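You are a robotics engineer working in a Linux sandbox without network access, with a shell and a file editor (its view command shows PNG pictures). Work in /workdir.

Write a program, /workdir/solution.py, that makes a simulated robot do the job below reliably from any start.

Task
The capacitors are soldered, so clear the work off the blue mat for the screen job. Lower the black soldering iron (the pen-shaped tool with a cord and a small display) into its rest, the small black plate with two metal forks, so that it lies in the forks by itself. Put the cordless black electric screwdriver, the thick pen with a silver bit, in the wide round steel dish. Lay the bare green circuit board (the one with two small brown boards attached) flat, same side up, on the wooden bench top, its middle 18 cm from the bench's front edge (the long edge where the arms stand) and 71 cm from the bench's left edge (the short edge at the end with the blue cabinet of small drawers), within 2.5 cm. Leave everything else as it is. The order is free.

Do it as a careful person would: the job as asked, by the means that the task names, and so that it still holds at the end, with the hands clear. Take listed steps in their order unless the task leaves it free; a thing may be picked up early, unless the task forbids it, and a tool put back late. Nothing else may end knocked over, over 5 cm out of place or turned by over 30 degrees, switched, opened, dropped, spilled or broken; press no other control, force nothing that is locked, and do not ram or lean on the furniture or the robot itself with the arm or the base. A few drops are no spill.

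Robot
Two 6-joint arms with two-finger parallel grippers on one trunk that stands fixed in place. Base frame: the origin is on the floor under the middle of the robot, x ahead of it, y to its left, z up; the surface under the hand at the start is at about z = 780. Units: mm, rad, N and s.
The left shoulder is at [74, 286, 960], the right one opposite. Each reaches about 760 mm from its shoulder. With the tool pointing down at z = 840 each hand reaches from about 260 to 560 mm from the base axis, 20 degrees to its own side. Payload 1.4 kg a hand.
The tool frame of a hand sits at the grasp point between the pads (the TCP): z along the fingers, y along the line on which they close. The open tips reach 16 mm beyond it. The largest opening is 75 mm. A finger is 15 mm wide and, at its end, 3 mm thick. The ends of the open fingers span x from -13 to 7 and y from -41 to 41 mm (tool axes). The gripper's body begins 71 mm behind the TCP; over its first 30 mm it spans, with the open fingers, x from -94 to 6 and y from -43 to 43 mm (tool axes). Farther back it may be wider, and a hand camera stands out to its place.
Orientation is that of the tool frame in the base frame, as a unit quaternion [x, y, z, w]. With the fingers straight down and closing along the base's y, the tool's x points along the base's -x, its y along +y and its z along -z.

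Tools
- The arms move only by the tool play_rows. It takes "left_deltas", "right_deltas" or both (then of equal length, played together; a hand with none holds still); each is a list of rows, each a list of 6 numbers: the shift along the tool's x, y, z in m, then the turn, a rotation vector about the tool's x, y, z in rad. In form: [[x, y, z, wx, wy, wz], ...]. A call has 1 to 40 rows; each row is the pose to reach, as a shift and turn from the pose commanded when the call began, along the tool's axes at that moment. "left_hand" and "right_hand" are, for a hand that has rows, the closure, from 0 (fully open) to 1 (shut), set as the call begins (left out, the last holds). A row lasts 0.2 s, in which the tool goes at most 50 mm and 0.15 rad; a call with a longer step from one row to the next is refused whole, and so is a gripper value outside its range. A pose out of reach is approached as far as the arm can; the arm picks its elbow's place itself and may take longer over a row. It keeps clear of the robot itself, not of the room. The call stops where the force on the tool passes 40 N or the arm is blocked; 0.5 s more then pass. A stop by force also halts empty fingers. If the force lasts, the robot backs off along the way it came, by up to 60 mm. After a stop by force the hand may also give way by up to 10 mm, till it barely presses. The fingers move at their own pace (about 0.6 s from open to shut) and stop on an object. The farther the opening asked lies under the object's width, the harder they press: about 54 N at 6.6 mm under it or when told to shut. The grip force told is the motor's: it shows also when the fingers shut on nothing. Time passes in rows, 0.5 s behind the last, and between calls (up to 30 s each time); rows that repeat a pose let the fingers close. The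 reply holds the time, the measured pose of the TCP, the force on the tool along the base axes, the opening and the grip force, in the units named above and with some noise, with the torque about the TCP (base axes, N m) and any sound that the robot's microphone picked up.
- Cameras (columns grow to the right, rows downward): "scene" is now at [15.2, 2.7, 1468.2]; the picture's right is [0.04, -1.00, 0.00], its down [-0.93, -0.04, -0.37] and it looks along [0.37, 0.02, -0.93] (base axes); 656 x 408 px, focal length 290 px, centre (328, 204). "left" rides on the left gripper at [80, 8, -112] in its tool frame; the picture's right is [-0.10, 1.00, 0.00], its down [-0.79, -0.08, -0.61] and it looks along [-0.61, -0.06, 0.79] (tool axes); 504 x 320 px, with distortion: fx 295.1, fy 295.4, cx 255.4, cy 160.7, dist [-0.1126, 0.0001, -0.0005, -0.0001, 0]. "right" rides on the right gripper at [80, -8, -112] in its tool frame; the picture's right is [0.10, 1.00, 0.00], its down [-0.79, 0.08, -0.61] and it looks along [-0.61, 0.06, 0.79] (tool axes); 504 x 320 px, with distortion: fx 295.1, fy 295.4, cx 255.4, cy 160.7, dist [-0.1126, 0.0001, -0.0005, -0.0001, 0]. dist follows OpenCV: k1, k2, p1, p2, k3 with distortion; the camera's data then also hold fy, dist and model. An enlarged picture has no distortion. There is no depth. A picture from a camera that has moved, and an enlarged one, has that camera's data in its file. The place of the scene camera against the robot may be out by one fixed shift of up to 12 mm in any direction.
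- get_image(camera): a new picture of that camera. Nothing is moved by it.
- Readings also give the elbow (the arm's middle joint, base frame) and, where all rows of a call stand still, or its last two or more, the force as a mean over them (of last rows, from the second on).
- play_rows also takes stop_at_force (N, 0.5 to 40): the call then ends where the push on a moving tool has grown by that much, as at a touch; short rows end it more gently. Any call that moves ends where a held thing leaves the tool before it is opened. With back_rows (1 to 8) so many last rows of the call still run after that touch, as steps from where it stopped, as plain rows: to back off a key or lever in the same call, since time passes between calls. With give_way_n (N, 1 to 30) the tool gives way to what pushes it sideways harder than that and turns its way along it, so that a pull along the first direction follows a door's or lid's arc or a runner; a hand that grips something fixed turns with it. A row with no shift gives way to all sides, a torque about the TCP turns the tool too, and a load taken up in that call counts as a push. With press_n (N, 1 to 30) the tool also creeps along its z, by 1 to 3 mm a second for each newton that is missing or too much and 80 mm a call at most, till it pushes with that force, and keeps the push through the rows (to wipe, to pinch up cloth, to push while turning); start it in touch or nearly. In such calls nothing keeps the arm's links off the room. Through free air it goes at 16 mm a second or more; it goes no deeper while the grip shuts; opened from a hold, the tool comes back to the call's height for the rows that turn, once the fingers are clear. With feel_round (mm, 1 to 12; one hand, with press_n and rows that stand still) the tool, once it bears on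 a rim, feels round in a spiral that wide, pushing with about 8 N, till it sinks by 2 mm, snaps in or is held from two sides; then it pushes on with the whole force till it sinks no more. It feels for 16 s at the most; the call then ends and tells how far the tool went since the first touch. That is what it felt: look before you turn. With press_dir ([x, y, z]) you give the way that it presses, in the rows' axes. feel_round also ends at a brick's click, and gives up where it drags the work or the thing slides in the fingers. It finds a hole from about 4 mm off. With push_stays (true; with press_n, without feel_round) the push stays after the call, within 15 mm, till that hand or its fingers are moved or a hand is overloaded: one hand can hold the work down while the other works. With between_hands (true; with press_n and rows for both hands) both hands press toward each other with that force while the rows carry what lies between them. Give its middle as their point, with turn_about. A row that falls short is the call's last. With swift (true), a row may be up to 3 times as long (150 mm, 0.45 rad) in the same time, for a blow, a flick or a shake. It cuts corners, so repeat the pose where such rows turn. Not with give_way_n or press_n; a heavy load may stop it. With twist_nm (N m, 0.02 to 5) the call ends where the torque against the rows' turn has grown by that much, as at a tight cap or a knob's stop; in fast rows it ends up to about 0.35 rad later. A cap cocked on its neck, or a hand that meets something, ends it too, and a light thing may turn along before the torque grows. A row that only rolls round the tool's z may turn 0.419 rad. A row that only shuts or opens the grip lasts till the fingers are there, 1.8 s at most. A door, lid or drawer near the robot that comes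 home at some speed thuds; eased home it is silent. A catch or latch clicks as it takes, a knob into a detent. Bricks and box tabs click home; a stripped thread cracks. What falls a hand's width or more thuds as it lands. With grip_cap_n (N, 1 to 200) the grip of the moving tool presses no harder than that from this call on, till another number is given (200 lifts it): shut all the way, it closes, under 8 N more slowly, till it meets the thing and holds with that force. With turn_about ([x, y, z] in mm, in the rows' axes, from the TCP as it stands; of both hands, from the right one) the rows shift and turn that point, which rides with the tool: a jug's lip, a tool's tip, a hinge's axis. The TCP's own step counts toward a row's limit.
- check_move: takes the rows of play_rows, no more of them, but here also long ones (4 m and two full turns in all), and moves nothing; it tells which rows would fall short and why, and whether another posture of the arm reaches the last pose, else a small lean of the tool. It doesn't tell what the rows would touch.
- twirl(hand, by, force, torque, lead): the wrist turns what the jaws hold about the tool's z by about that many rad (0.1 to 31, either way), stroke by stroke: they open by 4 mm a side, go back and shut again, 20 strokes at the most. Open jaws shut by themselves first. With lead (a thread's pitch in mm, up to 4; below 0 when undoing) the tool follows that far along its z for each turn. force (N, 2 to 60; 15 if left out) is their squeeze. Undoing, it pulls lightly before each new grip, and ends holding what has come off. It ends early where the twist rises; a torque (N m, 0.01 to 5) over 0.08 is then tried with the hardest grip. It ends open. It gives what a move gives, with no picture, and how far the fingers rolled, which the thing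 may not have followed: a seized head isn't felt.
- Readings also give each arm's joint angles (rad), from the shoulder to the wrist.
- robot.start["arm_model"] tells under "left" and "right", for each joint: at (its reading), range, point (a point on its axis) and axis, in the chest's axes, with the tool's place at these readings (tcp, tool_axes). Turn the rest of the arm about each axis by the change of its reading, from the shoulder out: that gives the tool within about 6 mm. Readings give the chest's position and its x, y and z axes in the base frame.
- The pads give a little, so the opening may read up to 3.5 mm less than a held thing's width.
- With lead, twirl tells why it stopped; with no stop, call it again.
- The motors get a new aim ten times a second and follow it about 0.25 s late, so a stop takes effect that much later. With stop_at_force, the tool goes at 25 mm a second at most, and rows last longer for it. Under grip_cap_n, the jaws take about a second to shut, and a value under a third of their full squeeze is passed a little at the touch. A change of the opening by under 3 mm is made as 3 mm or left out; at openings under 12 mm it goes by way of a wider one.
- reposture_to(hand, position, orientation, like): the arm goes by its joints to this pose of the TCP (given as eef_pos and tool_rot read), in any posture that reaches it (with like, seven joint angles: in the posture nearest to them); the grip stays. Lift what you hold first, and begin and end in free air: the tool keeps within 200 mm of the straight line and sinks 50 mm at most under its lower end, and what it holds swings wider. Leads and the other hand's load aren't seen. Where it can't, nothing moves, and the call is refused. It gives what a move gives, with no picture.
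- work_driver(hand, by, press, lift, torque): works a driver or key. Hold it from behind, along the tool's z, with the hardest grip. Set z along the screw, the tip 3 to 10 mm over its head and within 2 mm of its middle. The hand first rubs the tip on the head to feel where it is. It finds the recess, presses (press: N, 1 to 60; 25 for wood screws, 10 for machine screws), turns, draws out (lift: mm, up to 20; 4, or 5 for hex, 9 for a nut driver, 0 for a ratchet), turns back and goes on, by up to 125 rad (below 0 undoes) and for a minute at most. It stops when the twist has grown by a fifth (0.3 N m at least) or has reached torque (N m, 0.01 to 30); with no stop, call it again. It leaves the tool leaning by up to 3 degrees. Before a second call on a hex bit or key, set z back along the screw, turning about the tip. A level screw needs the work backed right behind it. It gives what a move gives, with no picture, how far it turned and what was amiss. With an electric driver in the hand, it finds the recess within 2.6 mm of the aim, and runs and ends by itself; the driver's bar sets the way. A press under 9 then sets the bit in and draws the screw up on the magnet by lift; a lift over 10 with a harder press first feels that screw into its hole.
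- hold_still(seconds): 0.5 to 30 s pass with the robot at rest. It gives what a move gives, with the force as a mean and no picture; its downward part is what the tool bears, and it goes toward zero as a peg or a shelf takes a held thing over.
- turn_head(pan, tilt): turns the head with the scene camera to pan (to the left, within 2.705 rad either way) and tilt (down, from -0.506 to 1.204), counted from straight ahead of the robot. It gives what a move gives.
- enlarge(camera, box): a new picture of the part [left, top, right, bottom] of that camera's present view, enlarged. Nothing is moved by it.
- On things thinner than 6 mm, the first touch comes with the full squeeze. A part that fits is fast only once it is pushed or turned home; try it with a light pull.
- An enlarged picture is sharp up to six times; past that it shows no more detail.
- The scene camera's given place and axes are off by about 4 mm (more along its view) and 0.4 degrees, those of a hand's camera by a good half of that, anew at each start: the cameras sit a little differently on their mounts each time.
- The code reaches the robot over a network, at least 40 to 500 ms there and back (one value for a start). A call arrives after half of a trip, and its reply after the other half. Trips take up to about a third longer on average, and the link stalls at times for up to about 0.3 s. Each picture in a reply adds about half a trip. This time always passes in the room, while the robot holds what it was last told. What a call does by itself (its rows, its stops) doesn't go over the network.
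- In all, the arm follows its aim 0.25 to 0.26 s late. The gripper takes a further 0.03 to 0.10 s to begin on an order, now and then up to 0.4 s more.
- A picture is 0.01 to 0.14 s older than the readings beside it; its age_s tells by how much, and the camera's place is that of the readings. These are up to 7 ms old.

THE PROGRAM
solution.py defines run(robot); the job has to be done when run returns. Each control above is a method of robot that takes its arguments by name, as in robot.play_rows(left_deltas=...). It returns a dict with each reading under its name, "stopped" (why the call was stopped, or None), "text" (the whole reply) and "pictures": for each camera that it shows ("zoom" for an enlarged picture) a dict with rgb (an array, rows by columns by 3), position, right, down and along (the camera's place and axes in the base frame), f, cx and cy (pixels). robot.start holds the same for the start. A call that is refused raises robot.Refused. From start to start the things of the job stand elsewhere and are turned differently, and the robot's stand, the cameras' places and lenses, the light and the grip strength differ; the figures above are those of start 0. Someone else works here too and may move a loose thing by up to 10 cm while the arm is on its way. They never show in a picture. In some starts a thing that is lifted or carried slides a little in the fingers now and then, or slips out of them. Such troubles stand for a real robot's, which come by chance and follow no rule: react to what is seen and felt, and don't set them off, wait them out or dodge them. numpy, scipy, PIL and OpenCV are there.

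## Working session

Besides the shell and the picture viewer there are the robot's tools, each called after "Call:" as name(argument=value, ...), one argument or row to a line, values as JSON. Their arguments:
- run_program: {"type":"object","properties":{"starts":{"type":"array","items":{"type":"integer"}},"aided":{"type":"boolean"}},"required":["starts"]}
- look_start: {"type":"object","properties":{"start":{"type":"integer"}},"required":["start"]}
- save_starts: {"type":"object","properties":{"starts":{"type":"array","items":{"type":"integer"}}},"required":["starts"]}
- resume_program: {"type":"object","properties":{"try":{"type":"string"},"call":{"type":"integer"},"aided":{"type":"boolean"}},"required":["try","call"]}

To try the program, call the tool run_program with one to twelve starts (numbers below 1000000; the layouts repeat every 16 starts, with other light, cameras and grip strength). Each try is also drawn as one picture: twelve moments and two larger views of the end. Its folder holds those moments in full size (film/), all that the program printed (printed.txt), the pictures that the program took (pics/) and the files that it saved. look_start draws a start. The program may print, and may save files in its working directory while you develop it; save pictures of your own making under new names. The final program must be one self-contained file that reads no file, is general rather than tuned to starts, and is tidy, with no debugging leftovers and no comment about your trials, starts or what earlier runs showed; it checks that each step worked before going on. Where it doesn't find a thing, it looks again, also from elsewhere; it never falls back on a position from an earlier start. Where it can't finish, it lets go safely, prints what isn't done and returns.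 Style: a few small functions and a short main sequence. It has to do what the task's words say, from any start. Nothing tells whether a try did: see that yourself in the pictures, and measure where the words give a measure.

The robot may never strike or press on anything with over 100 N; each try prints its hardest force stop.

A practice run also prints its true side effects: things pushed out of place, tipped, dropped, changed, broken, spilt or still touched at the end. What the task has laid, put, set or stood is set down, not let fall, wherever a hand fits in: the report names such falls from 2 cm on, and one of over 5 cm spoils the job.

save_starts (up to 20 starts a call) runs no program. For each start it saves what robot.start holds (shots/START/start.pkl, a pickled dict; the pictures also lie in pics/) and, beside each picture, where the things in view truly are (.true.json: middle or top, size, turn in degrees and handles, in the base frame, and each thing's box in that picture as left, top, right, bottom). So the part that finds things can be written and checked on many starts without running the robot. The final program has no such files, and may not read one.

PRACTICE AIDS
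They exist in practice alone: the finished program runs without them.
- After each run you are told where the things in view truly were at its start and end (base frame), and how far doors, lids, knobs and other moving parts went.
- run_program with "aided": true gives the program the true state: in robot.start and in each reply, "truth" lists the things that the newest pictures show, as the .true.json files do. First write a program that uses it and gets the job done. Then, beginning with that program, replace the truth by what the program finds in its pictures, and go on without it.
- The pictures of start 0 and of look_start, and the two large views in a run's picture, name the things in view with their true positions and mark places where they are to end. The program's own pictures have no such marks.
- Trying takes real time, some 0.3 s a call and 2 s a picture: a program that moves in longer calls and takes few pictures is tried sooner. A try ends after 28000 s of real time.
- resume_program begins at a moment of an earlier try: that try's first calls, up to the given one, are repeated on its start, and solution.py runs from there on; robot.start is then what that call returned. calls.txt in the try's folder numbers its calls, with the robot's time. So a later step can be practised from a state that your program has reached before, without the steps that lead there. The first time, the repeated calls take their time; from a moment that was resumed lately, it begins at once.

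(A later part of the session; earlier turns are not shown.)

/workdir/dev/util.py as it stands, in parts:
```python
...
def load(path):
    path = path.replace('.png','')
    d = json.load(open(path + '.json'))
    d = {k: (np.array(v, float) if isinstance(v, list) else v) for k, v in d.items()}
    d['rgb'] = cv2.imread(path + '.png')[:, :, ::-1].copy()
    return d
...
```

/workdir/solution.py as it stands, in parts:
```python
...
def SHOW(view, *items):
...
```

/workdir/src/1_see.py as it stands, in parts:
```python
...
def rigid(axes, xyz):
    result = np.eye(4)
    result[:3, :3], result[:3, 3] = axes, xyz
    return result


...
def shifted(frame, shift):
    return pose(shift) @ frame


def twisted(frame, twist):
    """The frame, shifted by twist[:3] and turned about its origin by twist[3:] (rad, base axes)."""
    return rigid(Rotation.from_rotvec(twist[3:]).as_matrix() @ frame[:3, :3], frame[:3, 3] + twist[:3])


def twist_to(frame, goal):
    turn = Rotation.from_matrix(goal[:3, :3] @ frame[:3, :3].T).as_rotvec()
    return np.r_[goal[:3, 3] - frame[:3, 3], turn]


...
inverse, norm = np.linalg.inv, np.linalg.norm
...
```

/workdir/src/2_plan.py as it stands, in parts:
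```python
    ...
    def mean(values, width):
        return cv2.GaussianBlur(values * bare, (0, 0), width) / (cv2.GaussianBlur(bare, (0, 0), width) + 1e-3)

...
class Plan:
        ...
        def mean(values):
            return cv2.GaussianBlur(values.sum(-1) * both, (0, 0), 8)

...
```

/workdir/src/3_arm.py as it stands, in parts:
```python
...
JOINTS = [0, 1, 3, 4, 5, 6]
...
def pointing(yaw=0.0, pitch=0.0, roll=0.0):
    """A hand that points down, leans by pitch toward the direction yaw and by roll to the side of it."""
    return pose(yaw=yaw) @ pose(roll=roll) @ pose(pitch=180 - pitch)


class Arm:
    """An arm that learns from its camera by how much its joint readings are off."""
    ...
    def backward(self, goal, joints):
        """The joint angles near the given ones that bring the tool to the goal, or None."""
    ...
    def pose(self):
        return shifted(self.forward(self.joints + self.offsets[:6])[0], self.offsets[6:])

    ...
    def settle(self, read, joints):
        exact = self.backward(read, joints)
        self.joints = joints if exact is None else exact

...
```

```bash
cd /workdir && ls runs runs/008_start1 && grep -v "match" runs/008_start1/log.txt | cut -c1-200 && cat dev/fric.py
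```

```text
runs:
002_start1
003_start0
004_start0
005_start0
005_start1
005_start13
005_start15
005_start2
005_start3
005_start4
005_start5
005_start6
005_start7
005_start8
005_start9
006_start0
007_start1
008_start1

runs/008_start1:
calls.txt
film
film.png
log.txt
pics
printed.txt
raw.txt
show_00_c016.jpg
show_01_c022.jpg
show_02_c030.jpg
show_03_c034.jpg
show_04_c039.jpg
show_05_c048.jpg
show_06_c053.jpg
show_07_c063.jpg
show_08_c066.jpg
show_09_c076.jpg
show_10_c080.jpg
show_11_c083.jpg
show_12_c093.jpg
show_13_c098.jpg
show_14_c108.jpg
show_15_c111.jpg
show_16_c123.jpg
show_17_c127.jpg
show_18_c130.jpg
show_19_c140.jpg
show_20_c145.jpg
solution.py
view_00_c016.npz
view_01_c022.npz
view_02_c030.npz
view_03_c034.npz
view_04_c039.npz
view_05_c048.npz
view_06_c053.npz
view_07_c063.npz
view_08_c066.npz
view_09_c076.npz
view_10_c080.npz
view_11_c083.npz
view_12_c093.npz
view_13_c098.npz
view_14_c108.npz
view_15_c111.npz
view_16_c123.npz
view_17_c127.npz
view_18_c130.npz
view_19_c140.npz
view_20_c145.npz
  1     step [ 150. -500. 1000.] miss [-3.6  2.1 -0.9 -0.1  0.6 -0.2] gap 75.00 
  2   TRUTH {'soldering iron': ([519.0, -50.0, 797.0], -89.0, 10), 'electric screwdriver': ([552.0, -74.0, 790.0], -135.0, 0), 'steel parts dish': ([265.0, 17.0, 801.0], 162.0, 0), 'green circuit boar
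  2 fingers right [-1.2  1.3  2.7] 0.96
  3     step [ 150.  500. 1000.] miss [-5.  -1.9 -0.1  0.1  0.9  0.1] gap 75.00 
  4 fingers left [0.6 1.5 1.3] 1.00
 10 mat [616.4  63.8 779.2] [-0.2  0.5] 0.85
 10 find steel dish [262.2  19.2 780. ] 2.73 1.00
 10 find iron's rest [ 407.8 -167.4  780. ] 89.99 0.95
 10   locate right [-2.5  3.1  1.1  0.4  0.  -2.4]
 10   locate left [-6.8 -5.7  0.7 -2.5 -2.3 -3.3]
 10 find circuit board [555.9  90.4 787. ] -55.25 0.95
 10    edge 346 400
 13    edge 141 256
 13 spot [365.  194.8] [ 185. -400.  185.  398.] [414.  905.2 758.  904.4]
 13 choose left 0 22 0 [365.  194.8 785. ] -55.25
 14     step [506.4  77.2 878.3] miss [ 4.2  0.3  5.  -0.4 -0.7 -0. ] gap 75.00 
 15   grip 37 -> 36.80
 16   locate left [-3.3 10.6 -4.9  0.6  0.9  0.1]
 16 sight [555.9  90.1 787. ] -55.15 0.00 0.82
 17     step [526.3  90.7 844.9] miss [ 0.9  0.5  8.3 -0.1 -0.3  0.3] gap 36.80 
 18     step [536.3  97.6 828.3] miss [ 3.3 -1.3  3.7 -0.5 -0.9 -0.1] gap 36.80 
 19     step [536.3  97.6 828.3] miss [ 2.6 -0.   1.3 -0.3 -0.8  0.1] gap 36.80 
 20     step [536.3  97.6 828.3] miss [-2.2 -0.  -3.2  0.3  0.7 -0.1] gap 36.80 
 21     step [536.3  97.6 828.3] miss [ 0.2  1.1 -2.2  0.1  0.2  0.3] gap 36.80 
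 22   locate left [-0.5  0.2 -1.9  0.1 -0.4 -0.3]
 22 near [555.3  88.9 787. ] -54.92 0.76
 23     step [537.2  97.5 823.6] miss [ 0.9 -1.   2.7 -0.3 -0.3  0.1] gap 36.80 
 24     step [537.2  97.5 823.6] miss [ 0.6 -1.9  1.  -0.2 -0.  -0.1] gap 36.80 
 25     step [537.2  97.5 823.6] miss [ 1.2 -0.2  0.5 -0.2 -0.   0.1] gap 36.80 
 26     step [539.6  98.4 819.4] miss [ 2.2 -0.9 -2.  -0.  -0.5  0. ] gap 36.80 
 27     step [541.4 100.  812.6] miss [ 0.1 -0.3 -1.  -0.1 -0.   0.3] gap 36.80 
 28     step [542.8 101.3 807.1] miss [ 0.8  0.5  0.5 -0.2 -0.2 -0.1] gap 36.80 
 29     step [543.3 101.8 805.1] miss [-0.8  0.3 -2.6  0.2  0.3 -0.3] gap 36.80 
 31     step [542.9 102.4 802.7] miss [-0.4 -0.3 -0.2 -0.  -0.  -0. ] gap 36.80 
 32   grip 0 -> 22.10
 33     step [543.  102.1 824.5] miss [-2.5  1.2 -6.4  0.4  1.1 -0.1] gap 22.00 
 34   TRUTH {'green circuit board': ([555.0, 90.0, 803.0], -55.0, 1)}
 34 in hand [-0.6  0.9  0.3  0.   0.2  0.2] 0.72
 35     step [542.9 100.9 861.8] miss [ 1.3 -2.9  1.2 -0.7 -0.5 -0.2] gap 22.00 
 36     step [352.7 206.8 861.8] miss [-10.7   3.2  -6.5   0.5   1.8  -0.2] gap 22.10 
 37     step [352.7 206.8 861.8] miss [ 5.  -1.6  5.1 -0.4 -0.7  0.1] gap 22.00 
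 38     step [352.7 206.8 861.8] miss [ 3.1 -2.   3.3 -0.3 -0.7 -0.1] gap 22.00 
 39   TRUTH {'green circuit board': ([370.0, 191.0, 852.0], -56.0, 1)}
 39   locate left [-2.8 -0.9  3.4 -0.4 -0.1  0. ]
 39 in hand [-0.2  0.3  0.2  0.2  0.1  0.1] 0.79
 40     step [352.6 206.6 824.6] miss [ 1.1 -0.4  3.3 -0.3 -0.4  0. ] gap 22.00 
 41     step [352.6 206.6 824.6] miss [-0.9 -0.5 -1.4  0.   0.3 -0.3] gap 22.00 
 42     step [351.9 206.2 818.2] miss [ 1.4 -0.8  0.3 -0.  -0.1 -0.1] gap 22.00 
 43     step [352.  206.3 813.5] miss [-1.7  1.  -1.9  0.1  0.1  0.1] gap 22.00 
 44     step [352.2 206.4 806.6] miss [-0.3  0.5 -0.3  0.1  0.1  0.2] gap 22.00 
 45     step [352.4 206.5 801.2] miss [-0.  -0.2  1.9  0.2  0.  -0.2] gap 22.00 
 46     step [352.5 206.5 798.2] miss [ 0.2  0.2  4.7  0.1 -0.  -0.1] gap 22.00 
 47     step [352.5 206.5 797.9] miss [ 0.3  0.2  4.9  0.1 -0.  -0.1] gap 22.00 
 47 put down: left 8.18
 48   TRUTH {'green circuit board': ([370.0, 193.0, 787.0], -56.0, 0)}
 49     step [353.  207.1 802.8] miss [-0.1 -0.3  0.2 -0.1  0.   0.1] gap 22.00 
 50   grip 37 -> 37.00
 51     step [348.1 200.8 826.8] miss [-3.9  1.9 -6.5  0.3  1.  -0.2] gap 37.00 
 52     step [344.3 202.6 870.3] miss [ 0.9 -0.9  1.7 -0.2 -0.3  0.1] gap 37.00 
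 53   TRUTH {'green circuit board': ([369.0, 198.0, 787.0], -56.0, 0)}
 54     step [ 150.  500. 1000.] miss [-0.8 -2.5  1.2 -0.3 -0.7  0.5] gap 37.00 
 60 find steel dish [262.1  19.2 780. ] 0.05 1.00
 60 find iron's rest [ 407.7 -167.4  780. ] 89.96 0.95
 60 find circuit board [364.7 200.5 787. ] -56.54 0.90
 60 PLACED circuit board True
 60 find soldering iron [521.9 -46.8 789. ] -83.56 0.86
 60 choose right 180 19 0 [ 407.7 -141.4  812. ] -90.04
 61     step [ 528.7 -106.8  873.1] miss [ 2.5  0.3  6.6  0.  -0.9 -0.2] gap 75.00 
 62   grip 28 -> 27.90
 63   locate right [-4.4 -2.4 -1.6  0.3  0.8 -0.6]
 63 sight [515.7 -46.3 797.7] -88.94 7.62 0.68
 64     step [516.  -77.3 851.8] miss [ 1.5  3.  11.5  0.4 -1.2  0.1] gap 27.90 
 65     step [515.9 -68.5 833.2] miss [-0.1  0.2  1.9  0.  -0.  -0.2] gap 27.90 
 66   locate right [ 0.9  1.3  0.8 -0.2  0.2  0.1]
 66 near [515.6 -49.2 798.1] -88.87 0.80
 67     step [515.8 -70.3 828.7] miss [-3.6 -1.1 -9.8 -0.6  1.1 -0.3] gap 27.90 
 68     step [515.8 -70.3 828.7] miss [-0.7 -0.3 -1.7  0.   0.2 -0.3] gap 27.90 
 69     step [515.8 -70.3 828.7] miss [-0.5 -0.8 -1.7  0.   0.1  0.2] gap 27.90 
 70     step [515.8 -70.3 828.7] miss [ 2.6  1.9  6.1  0.2 -0.8  0. ] gap 27.90 
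 71     step [515.8 -70.3 828.7] miss [-0.  -0.8 -0.4  0.1 -0.  -0.1] gap 27.90 
 72     step [515.8 -70.  823.4] miss [-2.3 -0.2 -0.  -0.1  0.3  0.1] gap 27.90 
 73     step [515.9 -68.8 818.6] miss [-0.7  0.2 -5.1 -0.   0.2  0. ] gap 27.90 
 74     step [515.9 -66.4 809.1] miss [ 1.5  0.2  3.6  0.2 -0.3  0.2] gap 27.90 
 75     step [515.9 -66.4 809.1] miss [-1.7  0.2 -0.6 -0.2  0.1 -0.1] gap 27.90 
 77     step [514.5 -67.3 808. ] miss [ 0.6  1.5  3.7  0.3 -0.2 -0.1] gap 27.90 
 78   grip 0 -> 13.90
 79     step [515.3 -65.4 834. ] miss [ 0.4  0.4  2.5  0.  -0.2 -0. ] gap 13.90 
 80   TRUTH {'soldering iron': ([520.0, -49.0, 821.0], -89.0, 7)}
 80 in hand [ 0.5 -0.1 -1.3  0.   0.1 -0.1] 0.87
 81     step [516.  -67.2 853.9] miss [-2.5  1.4 -2.8 -0.1  0.4 -0.4] gap 13.90 
 82     step [ 407.8 -159.4  853.9] miss [ 1.2  0.7  0.6 -0.1 -0.1  0.1] gap 13.90 
 83   TRUTH {'soldering iron': ([412.0, -141.0, 843.0], -89.0, 0)}
 83   locate right [-1.1 -1.6  1.6 -0.2 -0.4  0.6]
 83 in hand [ 0.1 -3.   0.3  0.  -1.2 -3.6] 0.52
 84     step [ 412.  -159.3  843.2] miss [-1.4  0.9  4.6  0.1 -0.4 -0.3] gap 13.90 
 85     step [ 412.  -159.3  843.2] miss [-0.5 -0.1  0.6  0.2 -0.2 -0.1] gap 13.90 
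 86     step [ 411.6 -159.4  838.8] miss [-0.1 -0.   4.5  0.2 -0.1  0.1] gap 13.90 
 87     step [ 411.6 -159.4  838.3] miss [-0.1  1.1  2.3  0.2 -0.1 -0.1] gap 13.90 
 88     step [ 411.6 -159.3  835.6] miss [ 0.   0.4  1.7  0.1 -0.  -0. ] gap 13.90 
 89     step [ 411.7 -159.3  832.3] miss [-3.5 -0.5 -7.  -0.1  1.2  0. ] gap 13.90 
 90     step [ 411.9 -159.3  820.4] miss [-3.8 -0.9  4.3  0.4  1.2 -0.2] gap 13.90 
 91     step [ 411.9 -159.3  819.7] miss [-4.   0.3  4.4  0.3  0.9 -0.2] gap 13.90 
 92     step [ 411.9 -159.3  819.2] miss [-3.6  0.9  4.4  0.3  0.8 -0.1] gap 13.90 
 92 put down: left 10.49
 93   TRUTH {'soldering iron': ([412.0, -140.0, 812.0], -87.0, 3), 'soldering iron rest': ([412.0, -170.0, 802.0], -89.0, 0)}
 94     step [ 409.3 -159.2  823.1] miss [-1.5  0.7  1.5  0.4  0.  -0. ] gap 13.90 
 95   grip 28 -> 27.90
 96     step [ 406.4 -170.6  838.3] miss [-3.5 -0.9 -5.6 -0.3  0.6  0.4] gap 27.90 
 97     step [ 402.9 -171.4  882.7] miss [ 0.6 -0.6  0.4 -0.1 -0.1 -0. ] gap 27.90 
 98   TRUTH {'soldering iron': ([410.0, -141.0, 812.0], -89.0, 0)}
 99     step [ 150. -500. 1000.] miss [-0.3  1.3 -1.7  0.2 -0.7 -0.1] gap 27.90 
105 find steel dish [262.1  19.2 780. ] 0.60 1.00
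105 find iron's rest [ 409.4 -167.7  780. ] 91.48 0.74
105 iron placed? [  1.7   0.3 -32.   73.5   5.6 -32. ] 0.50
105 PLACED soldering iron False
105 find screwdriver [549.4 -71.1 789.5] -134.54 0.91
105 choose right 180 16 0 [229.4 -14.  820.2] -134.54
106     step [ 507.6 -113.5  877.6] miss [-2.3  1.1  2.8  0.3 -0.2 -0.2] gap 27.90 
107   grip 32 -> 31.90
108   locate right [ 0.6  1.1 -0.5 -0.1  0.1 -0.1]
108 sight [550.3 -70.6 788.8] -134.88 0.59 0.71
109     step [523.4 -97.9 841.6] miss [-0.4  1.9  2.6  0.5 -0.2  0.2] gap 31.90 
110     step [530.5 -90.7 823.7] miss [-1.   1.2 -2.2 -0.   0.1  0.4] gap 31.90 
111   locate right [ 0.5 -0.2 -0.9  0.1  0.5  0. ]
111 near [555.8 -64.6 788.7] -134.87 0.71
112     step [536.9 -83.8 818.8] miss [ 2.3  3.9  2.1  0.5 -0.6 -0.3] gap 31.90 
113     step [536.9 -83.8 818.8] miss [ 1.   0.8  0.3 -0.  -0.2 -0.3] gap 31.90 
114     step [538.5 -82.2 814.2] miss [ 1.2 -0.3  1.6 -0.  -0.3 -0. ] gap 31.90 
115     step [539.  -81.6 810.7] miss [ 0.4 -0.2 -1.2 -0.  -0.  -0. ] gap 31.90 
116     step [539.9 -80.7 804.6] miss [ 2.5  1.9  1.6  0.2 -0.6 -0. ] gap 31.90 
117     step [540.4 -80.1 800.7] miss [ 0.6  0.6  0.5 -0.  -0.1  0.1] gap 31.90 
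118     step [540.6 -79.9 799.5] miss [ 0.6  0.1  1.8  0.1  0.  -0. ] gap 31.90 
119     step [540.6 -79.9 799.5] miss [ 0.4  0.3  1.6 -0.1 -0.1  0.1] gap 31.90 
120     step [540.6 -79.9 799.5] miss [ 0.3  0.3  1.6  0.1 -0.4  0.1] gap 31.90 
121     step [540.6 -79.9 799.5] miss [ 0.4  0.2  1.6  0.1 -0.4  0.1] gap 31.90 
122     step [540.6 -79.9 799.5] miss [ 0.3  0.4  1.5  0.  -0.2  0.1] gap 31.90 
124     step [541.3 -80.1 800.2] miss [-0.3  0.2  0.8  0.1 -0.1 -0.1] gap 31.90 
125   grip 0 -> 15.10
126     step [540.7 -79.4 823. ] miss [ -4.8  -2.1 -12.1  -0.6   1.4   0.1] gap 15.10 
127   TRUTH {'electric screwdriver': ([546.0, -77.0, 799.0], -135.0, 3)}
127 in hand [ 0.1  0.2 -0.3  0.  -0.3 -0.3] 0.89
128     step [540.4 -79.9 854.8] miss [-1.1  0.3 -5.4 -0.1  0.3 -0. ] gap 15.10 
129     step [214.1 -29.4 854.8] miss [ 2.8  0.8  2.1 -0.2 -1.3  0.5] gap 15.10 
130   TRUTH {'electric screwdriver': ([228.0, -24.0, 844.0], -134.0, 2)}
130   locate right [ 0.6  1.  -1.5  0.  -0.5  0.1]
130 in hand [ 0.   0.1  0.1 -0.  -0.2 -0.3] 0.60
131     step [217.5 -25.9 859.5] miss [-0.8  2.1  3.5  1.  -0.6 -0.3] gap 15.10 
132     step [217.5 -25.9 859.5] miss [-0.2 -0.4 -0.4 -0.3  0.3  0.1] gap 15.10 
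133     step [217.3 -26.3 854.1] miss [ 0.1  1.   1.4  0.  -0.1 -0.3] gap 15.10 
134     step [217.3 -26.3 850.5] miss [-0.2 -0.2 -0.7 -0.2  0.1 -0.3] gap 15.10 
135     step [217.4 -26.2 844.8] miss [ 0.2  0.   0.5  0.1 -0.2  0.1] gap 15.10 
136     step [217.4 -26.1 840.4] miss [ 1.3  2.8  1.2  1.  -0.2  0.2] gap 15.10 
137     step [217.4 -26.  836.5] miss [ 1.3  4.   3.   0.8 -0.2  0.2] gap 15.10 
138     step [217.5 -26.  834.4] miss [ 1.8  3.9  4.7  0.9 -0.4 -0. ] gap 15.10 
139     step [217.5 -26.  834. ] miss [ 1.3  3.6  4.8  0.8 -0.4 -0. ] gap 15.10 
139 put down: left 9.23
140   TRUTH {'electric screwdriver': ([227.0, -19.0, 825.0], -134.0, 16)}
141     step [219.2 -23.1 838.3] miss [-0.3  1.4  1.   0.4  0.1 -0. ] gap 15.10 
142   grip 32 -> 32.10
143     step [219.8 -20.7 864.7] miss [-1.6 -2.9 -9.1 -1.4  0.9 -0.1] gap 32.10 
144     step [218.2 -23.6 905.5] miss [ 0.1 -0.9  1.3  0.2 -0.2  0.1] gap 32.10 
145   TRUTH {'electric screwdriver': ([229.0, -18.0, 824.0], -133.0, 16)}
146     step [ 150. -500. 1000.] miss [-4.7  4.3 -3.8  0.5  0.3 -0.4] gap 32.10 
152 find steel dish [262.1  18.9 780. ] 1.99 0.96
152 find iron's rest [ 409.4 -167.8  780. ] 91.51 0.75
152 screwdriver placed? [226.6 -12.2 830.7] -131.04 9.13 0.44
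152 PLACED screwdriver False
152 real time 346.19 cpu 24.69
exec(open('/workdir/dev/off.py').read())
import re
class R: pass
def lagrows(run_):
    r=R(); r.start=pickle.load(open('/workdir/shots/%d/start.pkl'%(int(re.findall(r'start(\d+)',run_)[0])%16),'rb'))
    arms={s:Arm(r,s) for s in('left','right')}; cmd={s:a.pose for s,a in arms.items()}; rows=[]
    for l in open(run_+'/raw.txt'):
        n,side,d,p,q,j,F,gap,gf,st,t=eval(l); a=arms[side]; d=np.array(d)
        cmd[side]=cmd[side]@rigid(Rotation.from_rotvec(d[3:]).as_matrix(),d[:3]*1000)
        b=a.joints; a.settle(rigid(Rotation.from_quat(q).as_matrix(),p),np.array(j)[JOINTS])
        qc=a.backward(cmd[side],a.joints)
        rows.append([n,side=='left',*(qc-a.joints),*(a.joints-b)])
    return np.array(rows)
if __name__=='__main__':
    rows=lagrows(sys.argv[1]); im=np.full((6*190,1500,3),255,np.uint8)
    for k in range(6):
        y0=k*190+95
        for v in range(-20,21,10): cv2.line(im,(0,y0-v*4),(1500,y0-v*4),(200,200,200) if v else (0,0,0)); cv2.putText(im,str(v),(0,y0-v*4),0,0.35,(0,0,0))
        for r in rows:
            mv=r[8+k]; col=(0,0,255) if mv>0.002 else (255,0,0) if mv<-0.002 else (150,150,150)
            cv2.circle(im,(int(20+r[0]*1460/rows[-1,0]),int(y0-r[2+k]*4000)),6 if abs(mv)>0.05 else 3,col,-1)
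    for n in range(0,int(rows[-1,0]),10): cv2.putText(im,str(n),(int(14+n*1460/rows[-1,0]),10),0,0.35,(0,0,0))
    cv2.imwrite('v/a.png',im)
```

View /workdir/start0/pics/000_scene.png

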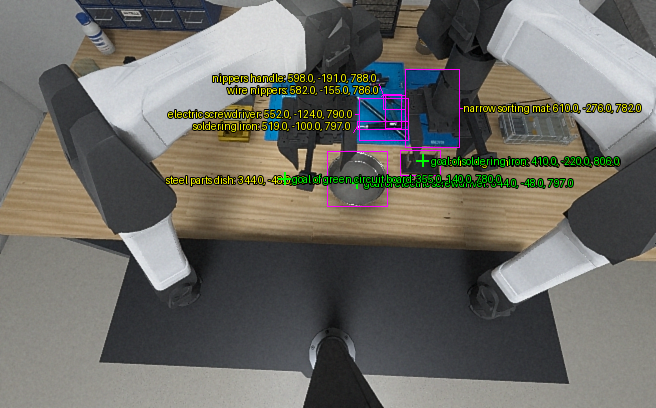

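View /workdir/runs/008_start1/film.png

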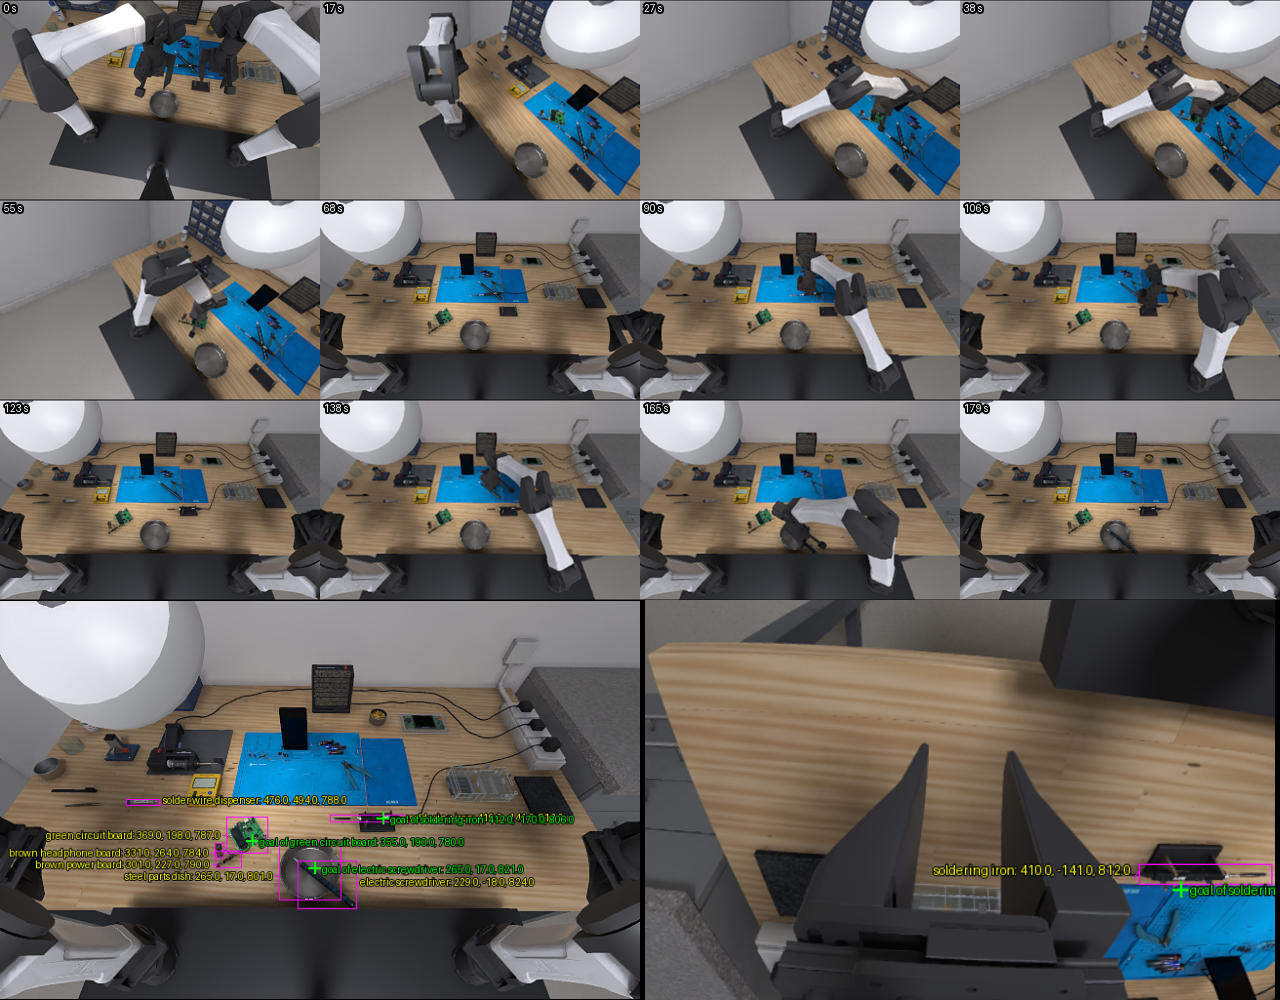

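```bash
cd /workdir && cat runs/008_start1/printed.txt | head -50; cat shots/0/pics/000_scene.true.json | head -c 5000; python3 dev/fric.py runs/008_start1
```

```text
{"time_s": 0.0, "things": [{"name": "soldering iron", "centre": [519.0, -100.0, 797.0], "size": [213.0, 15.0, 12.0], "yaw": -89.0, "tilt": 10, "foot_top_z": [776.0, 817.0], "box": [357, 121, 408, 129]}, {"name": "soldering iron cradle", "top": [410.0, -220.0, 806.0], "size": [90.0, 18.0], "yaw": -90.0}, {"name": "electric screwdriver", "centre": [552.0, -124.0, 790.0], "size": [180.0, 16.0, 16.0], "yaw": -135.0, "tilt": 0, "foot_top_z": [782.0, 798.0], "box": [359, 98, 408, 140]}, {"name": "steel parts dish", "centre": [344.0, -48.0, 801.0], "size": [150.0, 146.0, 42.0], "yaw": 120.0, "tilt": 0, "foot_top_z": [780.0, 822.0], "box": [327, 151, 387, 206]}, {"name": "green circuit board", "centre": [560.0, 37.0, 789.0], "size": [92.0, 93.0, 14.0], "yaw": -55.0, "tilt": 0, "foot_top_z": [782.0, 796.0]}, {"name": "workbench front strip", "top": [305.0, 0.0, 780.0], "size": [1200.0, 240.0], "yaw": -90.0}, {"name": "soldering iron rest", "centre": [410.0, -220.0, 802.0], "size": [100.0, 60.0, 44.0], "yaw": -90.0, "tilt": 0, "foot_top_z": [780.0, 824.0], "box": [400, 150, 440, 175]}, {"name": "brown power board", "centre": [491.0, 65.0, 792.0], "moves": "turns", "axis": [0.0, 0.0, 1.0], "pivot": [509.0, 45.0, 787.0], "now": -0.0, "shut_open": [-12.0, 35.0]}, {"name": "four-wire ribbon", "centre": [508.0, 71.0, 788.0], "moves": "turns", "axis": [0.0, 0.0, 1.0], "pivot": [514.0, 48.0, 787.0], "now": 0.0, "shut_open": [-35.0, 5.0]}, {"name": "brown headphone board", "centre": [520.0, 102.0, 786.0], "moves": "turns", "axis": [0.0, 0.0, 1.0], "pivot": [513.0, 93.0, 787.0], "now": 0.0, "shut_open": [-30.0, 30.0]}, {"name":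 "wire nippers", "centre": [582.0, -155.0, 786.0], "size": [41.0, 121.0, 8.0], "yaw": -90.0, "tilt": 2, "foot_top_z": [781.0, 792.0], "box": [385, 94, 401, 128]}, {"name": "nippers handle", "centre": [598.0, -191.0, 788.0], "moves": "turns", "axis": [0.01, -0.04, -1.0], "pivot": [625.0, -143.0, 786.0], "now": -0.0, "shut_open": [0.0, 21.0], "box": [383, 95, 405, 109]}, {"name": "tester key", "centre": [495.0, 266.0, 807.0], "handles": [[495.0, 266.0, 809.0]], "moves": "slides", "axis": [0.0, 0.0, -1.0], "now": -0.0, "shut_open": [0.0, 2.0]}, {"name": "volume wheel", "centre": [591.0, 58.0, 790.0], "handles": [[591.0, 58.0, 790.0]], "moves": "turns", "axis": [0.0, 0.0, 1.0], "pivot": [591.0, 58.0, 790.0], "now": -0.0, "shut_open": [0.0, 240.0]}, {"name": "narrow sorting mat", "centre": [610.0, -276.0, 782.0], "size": [150.0, 280.0, 4.0], "yaw": -90.0, "tilt": 0, "foot_top_z": [780.0, 784.0], "box": [405, 69, 459, 147]}, {"name": "tester spring contact", "centre": [476.0, 315.0, 790.0], "moves": "slides", "axis": [0.0, 1.0, 0.0], "now": -0.0, "shut_open": [0.0, 2.0]}]}
```

View /workdir/v/a.png

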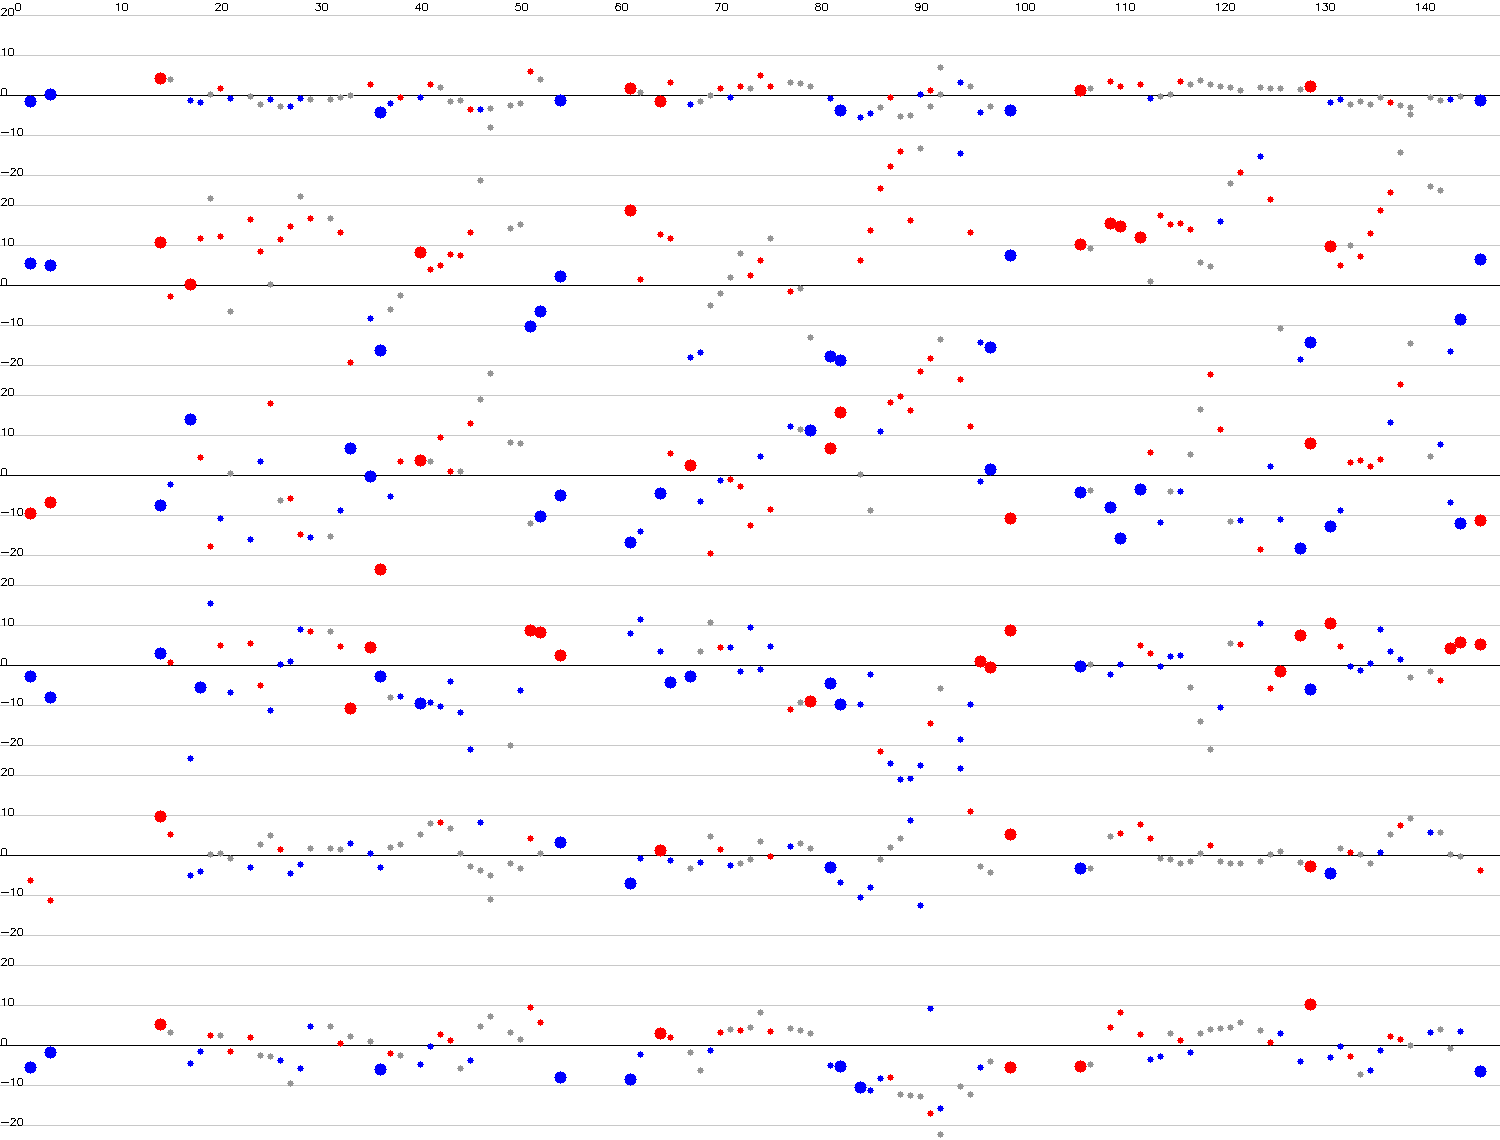

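```bash
cd /workdir && cat > dev/fric2.py <<'EOF'
exec(open('/workdir/dev/off.py').read())
import re
class R: pass
def rows_of(run_,mode):
    r=R(); r.start=pickle.load(open('/workdir/shots/%d/start.pkl'%(int(re.findall(r'start(\d+)',run_)[0])%16),'rb'))
    arms={s:Arm(r,s) for s in('left','right')}; cmd={s:a.pose for s,a in arms.items()}; rows=[]
    for l in open(run_+'/raw.txt'):
        n,side,d,p,q,j,F,gap,gf,st,t=eval(l); a=arms[side]; d=np.array(d)
        if mode==0: cmd[side]=cmd[side]@rigid(Rotation.from_rotvec(d[3:]).as_matrix(),d[:3]*1000)
        else:
            A=a.pose[:3,:3]; cmd[side]=twisted(cmd[side],np.r_[A@d[:3]*1000,A@d[3:]])
        b=a.joints; a.settle(rigid(Rotation.from_quat(q).as_matrix(),p),np.array(j)[JOINTS])
        qc=a.backward(cmd[side],a.joints)
        rows.append([n,side=='left',*(qc-a.joints),*(a.joints-b),*F,t])
    return np.array(rows)
if __name__=='__main__':
  for mode in (0,1):
    rows=rows_of(sys.argv[1],mode)
    for left in (0,1):
        r=rows[rows[:,1]==left]
        print(mode,left,[ '%.1f+-%.1f/%.1f+-%.1f'%(lambda a,b:(a.mean(),a.std(),b.mean(),b.std()))(1000*r[r[:,8+k]>0.002,2+k],1000*r[r[:,8+k]<-0.002,2+k]) for k in range(6)])
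  np.set_printoptions(precision=1)
  for r in rows_of(sys.argv[1],0)[:75]: print(int(r[0]),int(r[1]),r[2:8]*1000,r[8:14]*1000,r[14:17])
EOF
python3 dev/fric2.py runs/008_start1
```

```text
0 0 ['1.7+-1.8/-1.9+-2.1', '14.2+-8.1/-3.8+-17.5', '5.7+-13.5/-4.1+-9.2', '0.5+-7.7/-9.6+-25.0', '4.3+-8.8/1.0+-10.2', '0.3+-6.2/-3.9+-4.0']
0 1 ['1.8+-2.9/-1.8+-1.3', '7.6+-8.3/-5.8+-7.2', '-1.4+-12.1/-4.5+-8.4', '2.8+-5.7/-7.5+-11.3', '2.8+-6.9/-1.8+-3.0', '2.4+-3.3/-3.3+-3.3']
1 0 ['-1.5+-5.2/-2.6+-13.1', '16.3+-10.2/-1.0+-19.0', '-17.5+-31.2/-36.6+-35.3', '34.2+-33.8/9.2+-40.2', '10.2+-15.8/-4.6+-18.1', '-0.8+-7.0/-3.9+-10.7']
1 1 ['5.8+-3.1/1.8+-2.2', '16.6+-9.9/1.1+-3.7', '2.2+-12.3/1.7+-10.0', '-1.8+-6.6/-12.4+-11.9', '8.7+-9.4/5.0+-2.8', '6.1+-4.3/0.3+-3.0']
1 0 [-1.5  5.5 -9.5 -2.8 -6.4 -5.6] [-1468.3  -309.8   383.7   -70.8    16.6 -1458.2] [-1.2  3.8 -3. ]
3 1 [  0.2   4.8  -6.8  -8.2 -11.4  -2. ] [-1731.9  -391.6   480.5   -87.7    19.8 -1725.8] [-1.6 -2.3 -1.5]
14 1 [ 4.2 10.6 -7.7  2.8  9.6  5. ] [ 1454.   1071.4 -1023.4  -189.6   330.7  2085.4] [ 2.7 -1.1  0.3]
15 1 [ 3.8 -2.9 -2.4  0.6  5.2  3.1] [ 0.4 13.6 -5.5  2.4  4.3  2. ] [ 1.2 -0.6 -0.5]
17 1 [ -1.4   0.   13.9 -23.3  -5.1  -4.7] [-23.5  85.1 -79.2 -30.7  -8.7 -20.8] [-4.6  1.   0.4]
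18 1 [-1.8 11.5  4.4 -5.7 -4.  -1.5] [-19.7  38.9  11.9 -73.   -7.  -27.4] [-0.7  0.   1.6]
19 1 [  0.   21.7 -18.   15.5   0.1   2.4] [-1.1 -1.2 11.6 -6.1  1.9  2.1] [ 0.7 -0.7  1.6]
20 1 [  1.7  12.  -10.9   4.9   0.3   2.5] [  3.6  19.5 -22.8  31.5  -0.6   0.7] [-5.1  3.3 -0.6]
21 1 [-0.8 -6.7  0.4 -6.8 -1.  -1.6] [-3.6 -1.2 -0.8 -5.2  1.4  4.1] [-1.5  1.7 -0.7]
23 1 [ -0.4  16.4 -16.1   5.4  -3.2   1.8] [  0.5   6.1 -19.4   6.   -5.4   6.1] [-5.3  2.2 -0.7]
24 1 [-2.5  8.4  3.3 -5.1  2.6 -2.6] [  1.9  12.8 -18.9  11.8   0.1  -1.6] [0.3 0.6 0.2]
25 1 [ -1.2   0.1  17.8 -11.4   4.9  -2.8] [-3.4 -2.   5.9 -4.7 -0.1 -1. ] [1.  0.2 0.6]
26 1 [-2.8 11.3 -6.3  0.2  1.3 -3.8] [ -1.3  14.7  -0.9 -20.5   5.1  -2.8] [ 4.8 -3.6  1.1]
27 1 [-2.9 14.6 -5.8  0.9 -4.7 -9.5] [-5.   5.8 10.6 -9.7 -4.5  0.4] [-1.3 -0.5  1.4]
28 1 [ -1.   22.1 -14.8   8.8  -2.3  -5.9] [ -5.5   1.   14.6 -22.9  -2.9 -12.9] [ 3.4 -2.3  1.7]
29 1 [ -1.2  16.6 -15.5   8.4   1.7   4.6] [ 1.  13.4 -6.8  3.2  1.7 -2. ] [-5.9  2.2  0.7]
31 1 [ -1.2  16.5 -15.5   8.3   1.7   4.6] [0. 0. 0. 0. 0. 0.] [-4.9  2.9  0.3]
32 1 [-0.7 13.1 -8.8  4.5  1.3  0.4] [-0.4  3.5 -6.9  3.9  0.4  4.1] [-1.   1.9  0.7]
33 1 [ -0.1 -19.3   6.6 -10.8   2.9   2.1] [ -0.7  14.5 -92.1  97.4  -2.1  -1.8] [-1.6  0.5 -1. ]
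35 1 [ 2.7 -8.3 -0.3  4.3  0.3  0.8] [   3.8   -6.9 -161.7  126.6   -7.2    0. ] [ 1.   0.1 -0.7]
36 1 [ -4.5 -16.3 -23.6  -2.8  -3.2  -6.2] [ -64.9 -985.3 1651.1 -642.8  -11.7  -72.5] [-2.7  0.  -4.8]
37 1 [-2.2 -6.1 -5.4 -8.1  1.8 -2.1] [ -2.8  -0.4 -45.2  -0.9   0.9   2. ] [ 0.6 -1.  -2.1]
38 1 [-0.6 -2.5  3.3 -7.8  2.6 -2.7] [ 4.4 -1.5  9.8 -6.2  1.9  0. ] [ 2.2 -1.   1.1]
40 1 [-0.6  8.2  3.7 -9.7  5.2 -4.8] [  -7.4   90.8   71.1 -153.9   -1.4   -6. ] [-0.3 -0.4  1.1]
41 1 [ 2.6  4.   3.4 -9.3  7.9 -0.4] [ 2.7 14.8  1.1 -3.1 -0.2 -4.2] [-0.6  0.9  0.8]
42 1 [  1.8   4.8   9.3 -10.4   8.2   2.5] [  1.5  13.1   6.6 -24.7   2.7   4.9] [2.3 0.2 1.5]
43 1 [-1.6  7.6  0.8 -4.1  6.7  1.1] [ -1.8   9.9  21.  -26.6   1.8   2.6] [ 1.2 -0.8  0. ]
44 1 [ -1.3   7.4   0.9 -12.    0.3  -5.9] [ -0.4  19.    0.5 -19.7   0.3   0.2] [0.1 1.2 1.5]
45 1 [ -3.6  13.   12.8 -21.1  -2.8  -3.9] [  2.2   9.5   2.8 -14.4   1.   -4.7] [-0.8  1.2  4.4]
46 1 [ -3.6  26.1  18.8 -39.5  -3.9   4.5] [-2.5  0.2  1.3 -3.2 -1.9 -0.7] [ 0.8 -2.3  9.7]
47 1 [ -3.5  39.4  25.4 -58.7  -5.    7.1] [-0.1  0.6 -0.3 -0.3 -0.  -0.1] [-0.3 -1.5 14. ]
49 1 [ -2.6  14.2   8.1 -20.1  -2.1   3.2] [-1.  -1.3  0.8 -1.1 -1.7 -1.1] [-1.4 -0.8  5. ]
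50 1 [-2.2 15.2  7.8 -6.4 -3.4  1.4] [ -0.3  -1.    0.4 -13.7   1.3   1.8] [-0.1  0.   2.9]
51 1 [  5.9 -10.4 -12.2   8.7   4.1   9.3] [ 22.1 -62.3  -2.   88.2   2.3  18.6] [-0.9  1.4 -3.3]
52 1 [  3.9  -6.5 -10.5   8.    0.3   5.6] [   1.4 -110.7 -101.2  206.8   -0.     3.1] [ 0.2 -0.1 -1.6]
54 1 [-1.4  2.1 -5.   2.3  3.1 -8.1] [-1293.2  -257.6  -253.4   736.1  -320.9 -1849.9] [-0.8 -2.6 -2.8]
61 0 [  1.7  18.5 -16.8   8.   -7.   -8.5] [ 1351.4  1172.1 -1225.9   -46.7  -319.1  -361.9] [-8.3 -3.2 -0.7]
62 0 [  0.7   1.3 -14.   11.5  -0.9  -2.4] [ 1.  17.5 -3.5 -3.1 -6.1 -6.2] [1.2 1.1 0.3]
64 0 [-1.6 12.6 -4.5  3.3  1.2  2.9] [112.2  43.4 -56.  -20.  155.6 190.5] [-7.3 -4.1 -0.5]
65 0 [ 3.  11.5  5.3 -4.4 -1.4  2. ] [ 10.5  44.5  24.6 -50.9  -2.1  16.3] [-0.1 -0.7  1.7]
67 0 [ -2.3 -18.    2.5  -2.8  -3.5  -1.8] [ -3.6 -12.1  90.8 -59.3  -0.1  -0.8] [ 3.9  1.8 -0.3]
68 0 [ -1.7 -16.9  -6.6   3.4  -1.8  -6.3] [ -2.  -14.7  -3.4  -0.1  -2.2  -1.8] [ 2.   0.8 -1.5]
69 0 [ -0.1  -5.1 -19.6  10.7   4.7  -1.5] [-0.9 -1.8  3.5 -0.8 -0.5 -9.4] [ 0.5  0.9 -1.4]
70 0 [ 1.7 -2.2 -1.4  4.4  1.5  3.1] [  3.5   0.3 -31.   13.4   5.3   6. ] [3.3 2.1 0.8]
71 0 [-0.6  1.9 -1.2  4.4 -2.7  3.8] [ -3.7  -1.3  28.  -12.3  -4.   -1.8] [3.5 3.2 0.7]
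72 0 [ 2.1  7.8 -2.8 -1.6 -2.2  3.5] [  3.9   0.1  19.2 -13.3   0.4   2. ] [-4.5 -2.4  0.8]
73 0 [  1.6   2.5 -12.5   9.4  -1.1   4.4] [  1.1  17.    6.2 -25.3  -0.5   1.2] [6.7 2.9 0.2]
74 0 [ 4.9  6.2  4.5 -1.   3.4  8.2] [  2.3   3.3  -3.3 -11.    0.7   0.3] [1.6 0.2 0.6]
75 0 [ 2.2 11.6 -8.6  4.6 -0.4  3.4] [ 3.9 -1.4 19.8 -9.9  3.8  8.7] [-11.8  -6.2   0.5]
77 0 [  3.1  -1.7  12.2 -11.2   2.2   4.2] [ -1.    3.9 -20.8  15.8  -2.6  -0.8] [-11.6  -5.6   0.1]
78 0 [ 2.9 -0.8 11.5 -9.5  2.8  3.7] [ 0.3 -1.   0.7 -1.7 -0.6  0.5] [5.8 2.9 0.8]
79 0 [  2.1 -13.2  11.2  -9.1   1.5   2.8] [  0.7  -1.4 -94.3  93.    1.4   0.9] [-2.1 -1.3 -1.4]
81 0 [ -1.  -17.9   6.7  -4.7  -3.1  -5.2] [ -40.4 -102.9  142.6  -76.6 -126.   -23.2] [ 1.2  1.  -0.4]
82 0 [ -3.8 -18.8  15.6  -9.9  -6.9  -5.3] [-100.9 -589.   998.7 -390.    -7.4  -93.2] [4.1 1.5 0.5]
84 0 [ -5.7   6.2   0.2  -9.9 -10.7 -10.7] [-10.8  25.4  -1.3 -12.7 -33.1 -58.2] [-3.  -0.5  0.8]
85 0 [ -4.6  13.6  -8.8  -2.5  -8.2 -11.5] [-4.8 10.2  1.9 -8.  -4.2 -8.2] [-4.3 -0.8  0.6]
86 0 [ -3.1  24.   10.8 -21.6  -1.1  -8.5] [-0.3  3.1 -2.7  3.  -1.  -3.7] [-2.1  0.5  4.5]
87 0 [ -0.6  29.6  18.1 -24.7   1.9  -8.2] [  2.7   5.5   3.5 -10.3   0.4   5.8] [-1.6 -0.6  6.4]
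88 0 [ -5.3  33.4  19.7 -28.7   4.1 -12.5] [-1.2  7.   3.5 -8.2  0.8 -1.7] [-0.8  0.8  7. ]
89 0 [ -5.1  16.2  16.1 -28.4   8.6 -12.6] [ -0.2  27.   10.5 -15.5  -2.2  -0.9] [-1.7  0.   4.6]
90 0 [  0.   34.1  25.8 -60.2  22.3 -12.9] [-5.2 -1.9  7.  -8.6 -9.4  0. ] [-0.8  0.4  8.5]
91 0 [  1.2  44.6  29.  -85.8  32.8 -17.2] [ 4.4 -1.7  5.  -8.4  3.2  3.8] [-1.  -0.5 12.1]
92 0 [   0.    54.3   33.8 -110.8   41.7  -22.3] [ 1.8  1.8 -0.7 -2.5  1.6  0.5] [-1.7 -1.5 15.6]
94 0 [  3.1  32.8  24.  -25.8  28.8 -10.3] [-2.6 -5.7  5.6 -2.6 -6.5 -1.9] [-0.1 -0.4  7.2]
95 0 [  2.2  13.2  12.1  -9.9  10.9 -12.3] [  0.9  19.6  11.9 -15.8  17.9   1.9] [-0.3  0.2  2.6]
96 0 [ -4.3 -14.5  -1.7   0.8  -2.8  -5.5] [-20.8 -38.9 -20.2  81.1  -1.2 -30.1] [-0.5  1.2 -2. ]
97 0 [ -2.9 -15.5   1.3  -0.7  -4.4  -4.2] [  -1.3  -74.4 -105.2  179.     1.6   -1.3] [ 0.3  0.4 -1.9]
99 0 [ -3.8   7.4 -10.9   8.7   5.1  -5.6] [-1281.6  -543.8   186.9   405.7   322.2   341.8] [-1.6  2.8 -1.6]
106 0 [ 1.  10.2 -4.5 -0.4 -3.5 -5.4] [1358.8  938.7 -808.8 -388.1  -99.5  583. ] [-6.6 -2.5 -0.8]
107 0 [ 1.7  9.  -4.   0.2 -3.3 -4.8] [-0.6  1.2 -0.6 -0.6 -0.2 -0.6] [-5.7 -2.1 -1.3]
109 0 [ 3.4 15.4 -8.2 -2.4  4.7  4.4] [  15.3  146.1 -126.3  -13.1    1.8   12.8] [0.3 0.3 0.9]
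110 0 [  2.2  14.7 -15.8   0.    5.4   8.2] [  8.7  78.9 -59.3 -12.    7.7   3.7] [-5.7 -2.6  0.8]
112 0 [ 2.6 11.9 -3.5  4.8  7.6  2.6] [  9.8  50.9 -97.6  25.1   4.2  20.3] [-7.4 -3.7  0.3]
113 0 [-0.9  0.8  5.7  2.8  4.  -3.6] [-2.4  1.1  4.   5.4  5.2 -2.8] [2.5 1.4 0.7]
114 0 [ -0.3  17.3 -11.8  -0.4  -0.8  -3. ] [-0.5 11.8 -9.6 -4.2 -0.9 -5.6] [-7.  -2.7  0.4]
```

```bash
cd /workdir && ls runs/008_start1/pics | wc -l; sed -n 12,24p runs/008_start1/calls.txt | cut -c1-250; cat > dev/exp1.py <<'EOF'

import pickle
LOG = SHOW = lambda *a: None
def run(robot):
    arm = Arm(robot, "right")
    data = []
    cmd = [arm.pose]
    def go(goal, hold=1, tag=''):
        now = cmd[0]
        shift, turn = twist_to(now, goal).reshape(2, 3) @ now[:3, :3]
        count = int(max(norm(shift) / 30, norm(turn) / 0.1)) + 1
        rows = np.outer(np.minimum(np.arange(1, count + 1 + hold) / count, 1), np.r_[shift / 1000, turn])
        r = robot.play_rows(right_deltas=rows.tolist())
        cmd[0] = goal
        data.append((tag, goal, {k: v for k, v in r.items() if k not in ('pictures', 'truth')}))
    for base in (pose((520, -100, 900)) @ pointing(90, 19), pose((400, -180, 900)) @ pointing(90, 19)):
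        go(base, tag='go')
        for i in range(6): go(base, 0, 'hold')
        for z in list(range(-3, -31, -3)) + list(range(-27, 1, 3)): go(shifted(base, (0, 0, z)), 1, 'z')
        for i in range(4): go(base, 0, 'hold')
        for x in list(range(-2, -13, -2)) + list(range(-10, 1, 2)): go(shifted(base, (x, 0, 0)), 1, 'x')
        for i in range(4):
            go(shifted(base, (0, 0, 40)), 1, 'up'); go(base, 1 + 3 * (i % 2), 'down'); go(base, 0, 'hold')
    pickle.dump((dict((k, v) for k, v in robot.start.items() if k != 'truth'), data), open('data.pkl', 'wb'))
EOF
cat src/1_see.py src/2_plan.py src/3_arm.py dev/exp1.py > solution.py
```

```text
96
12 16.9 s get_image
13 17.1 s enlarge
14 22.0 s play_rows
15 24.1 s play_rows
16 24.1 s get_image
17 26.1 s play_rows
18 27.1 s play_rows
19 28.1 s play_rows
20 29.2 s play_rows
21 30.2 s play_rows
22 30.3 s get_image
23 31.9 s play_rows
24 32.9 s play_rows
```

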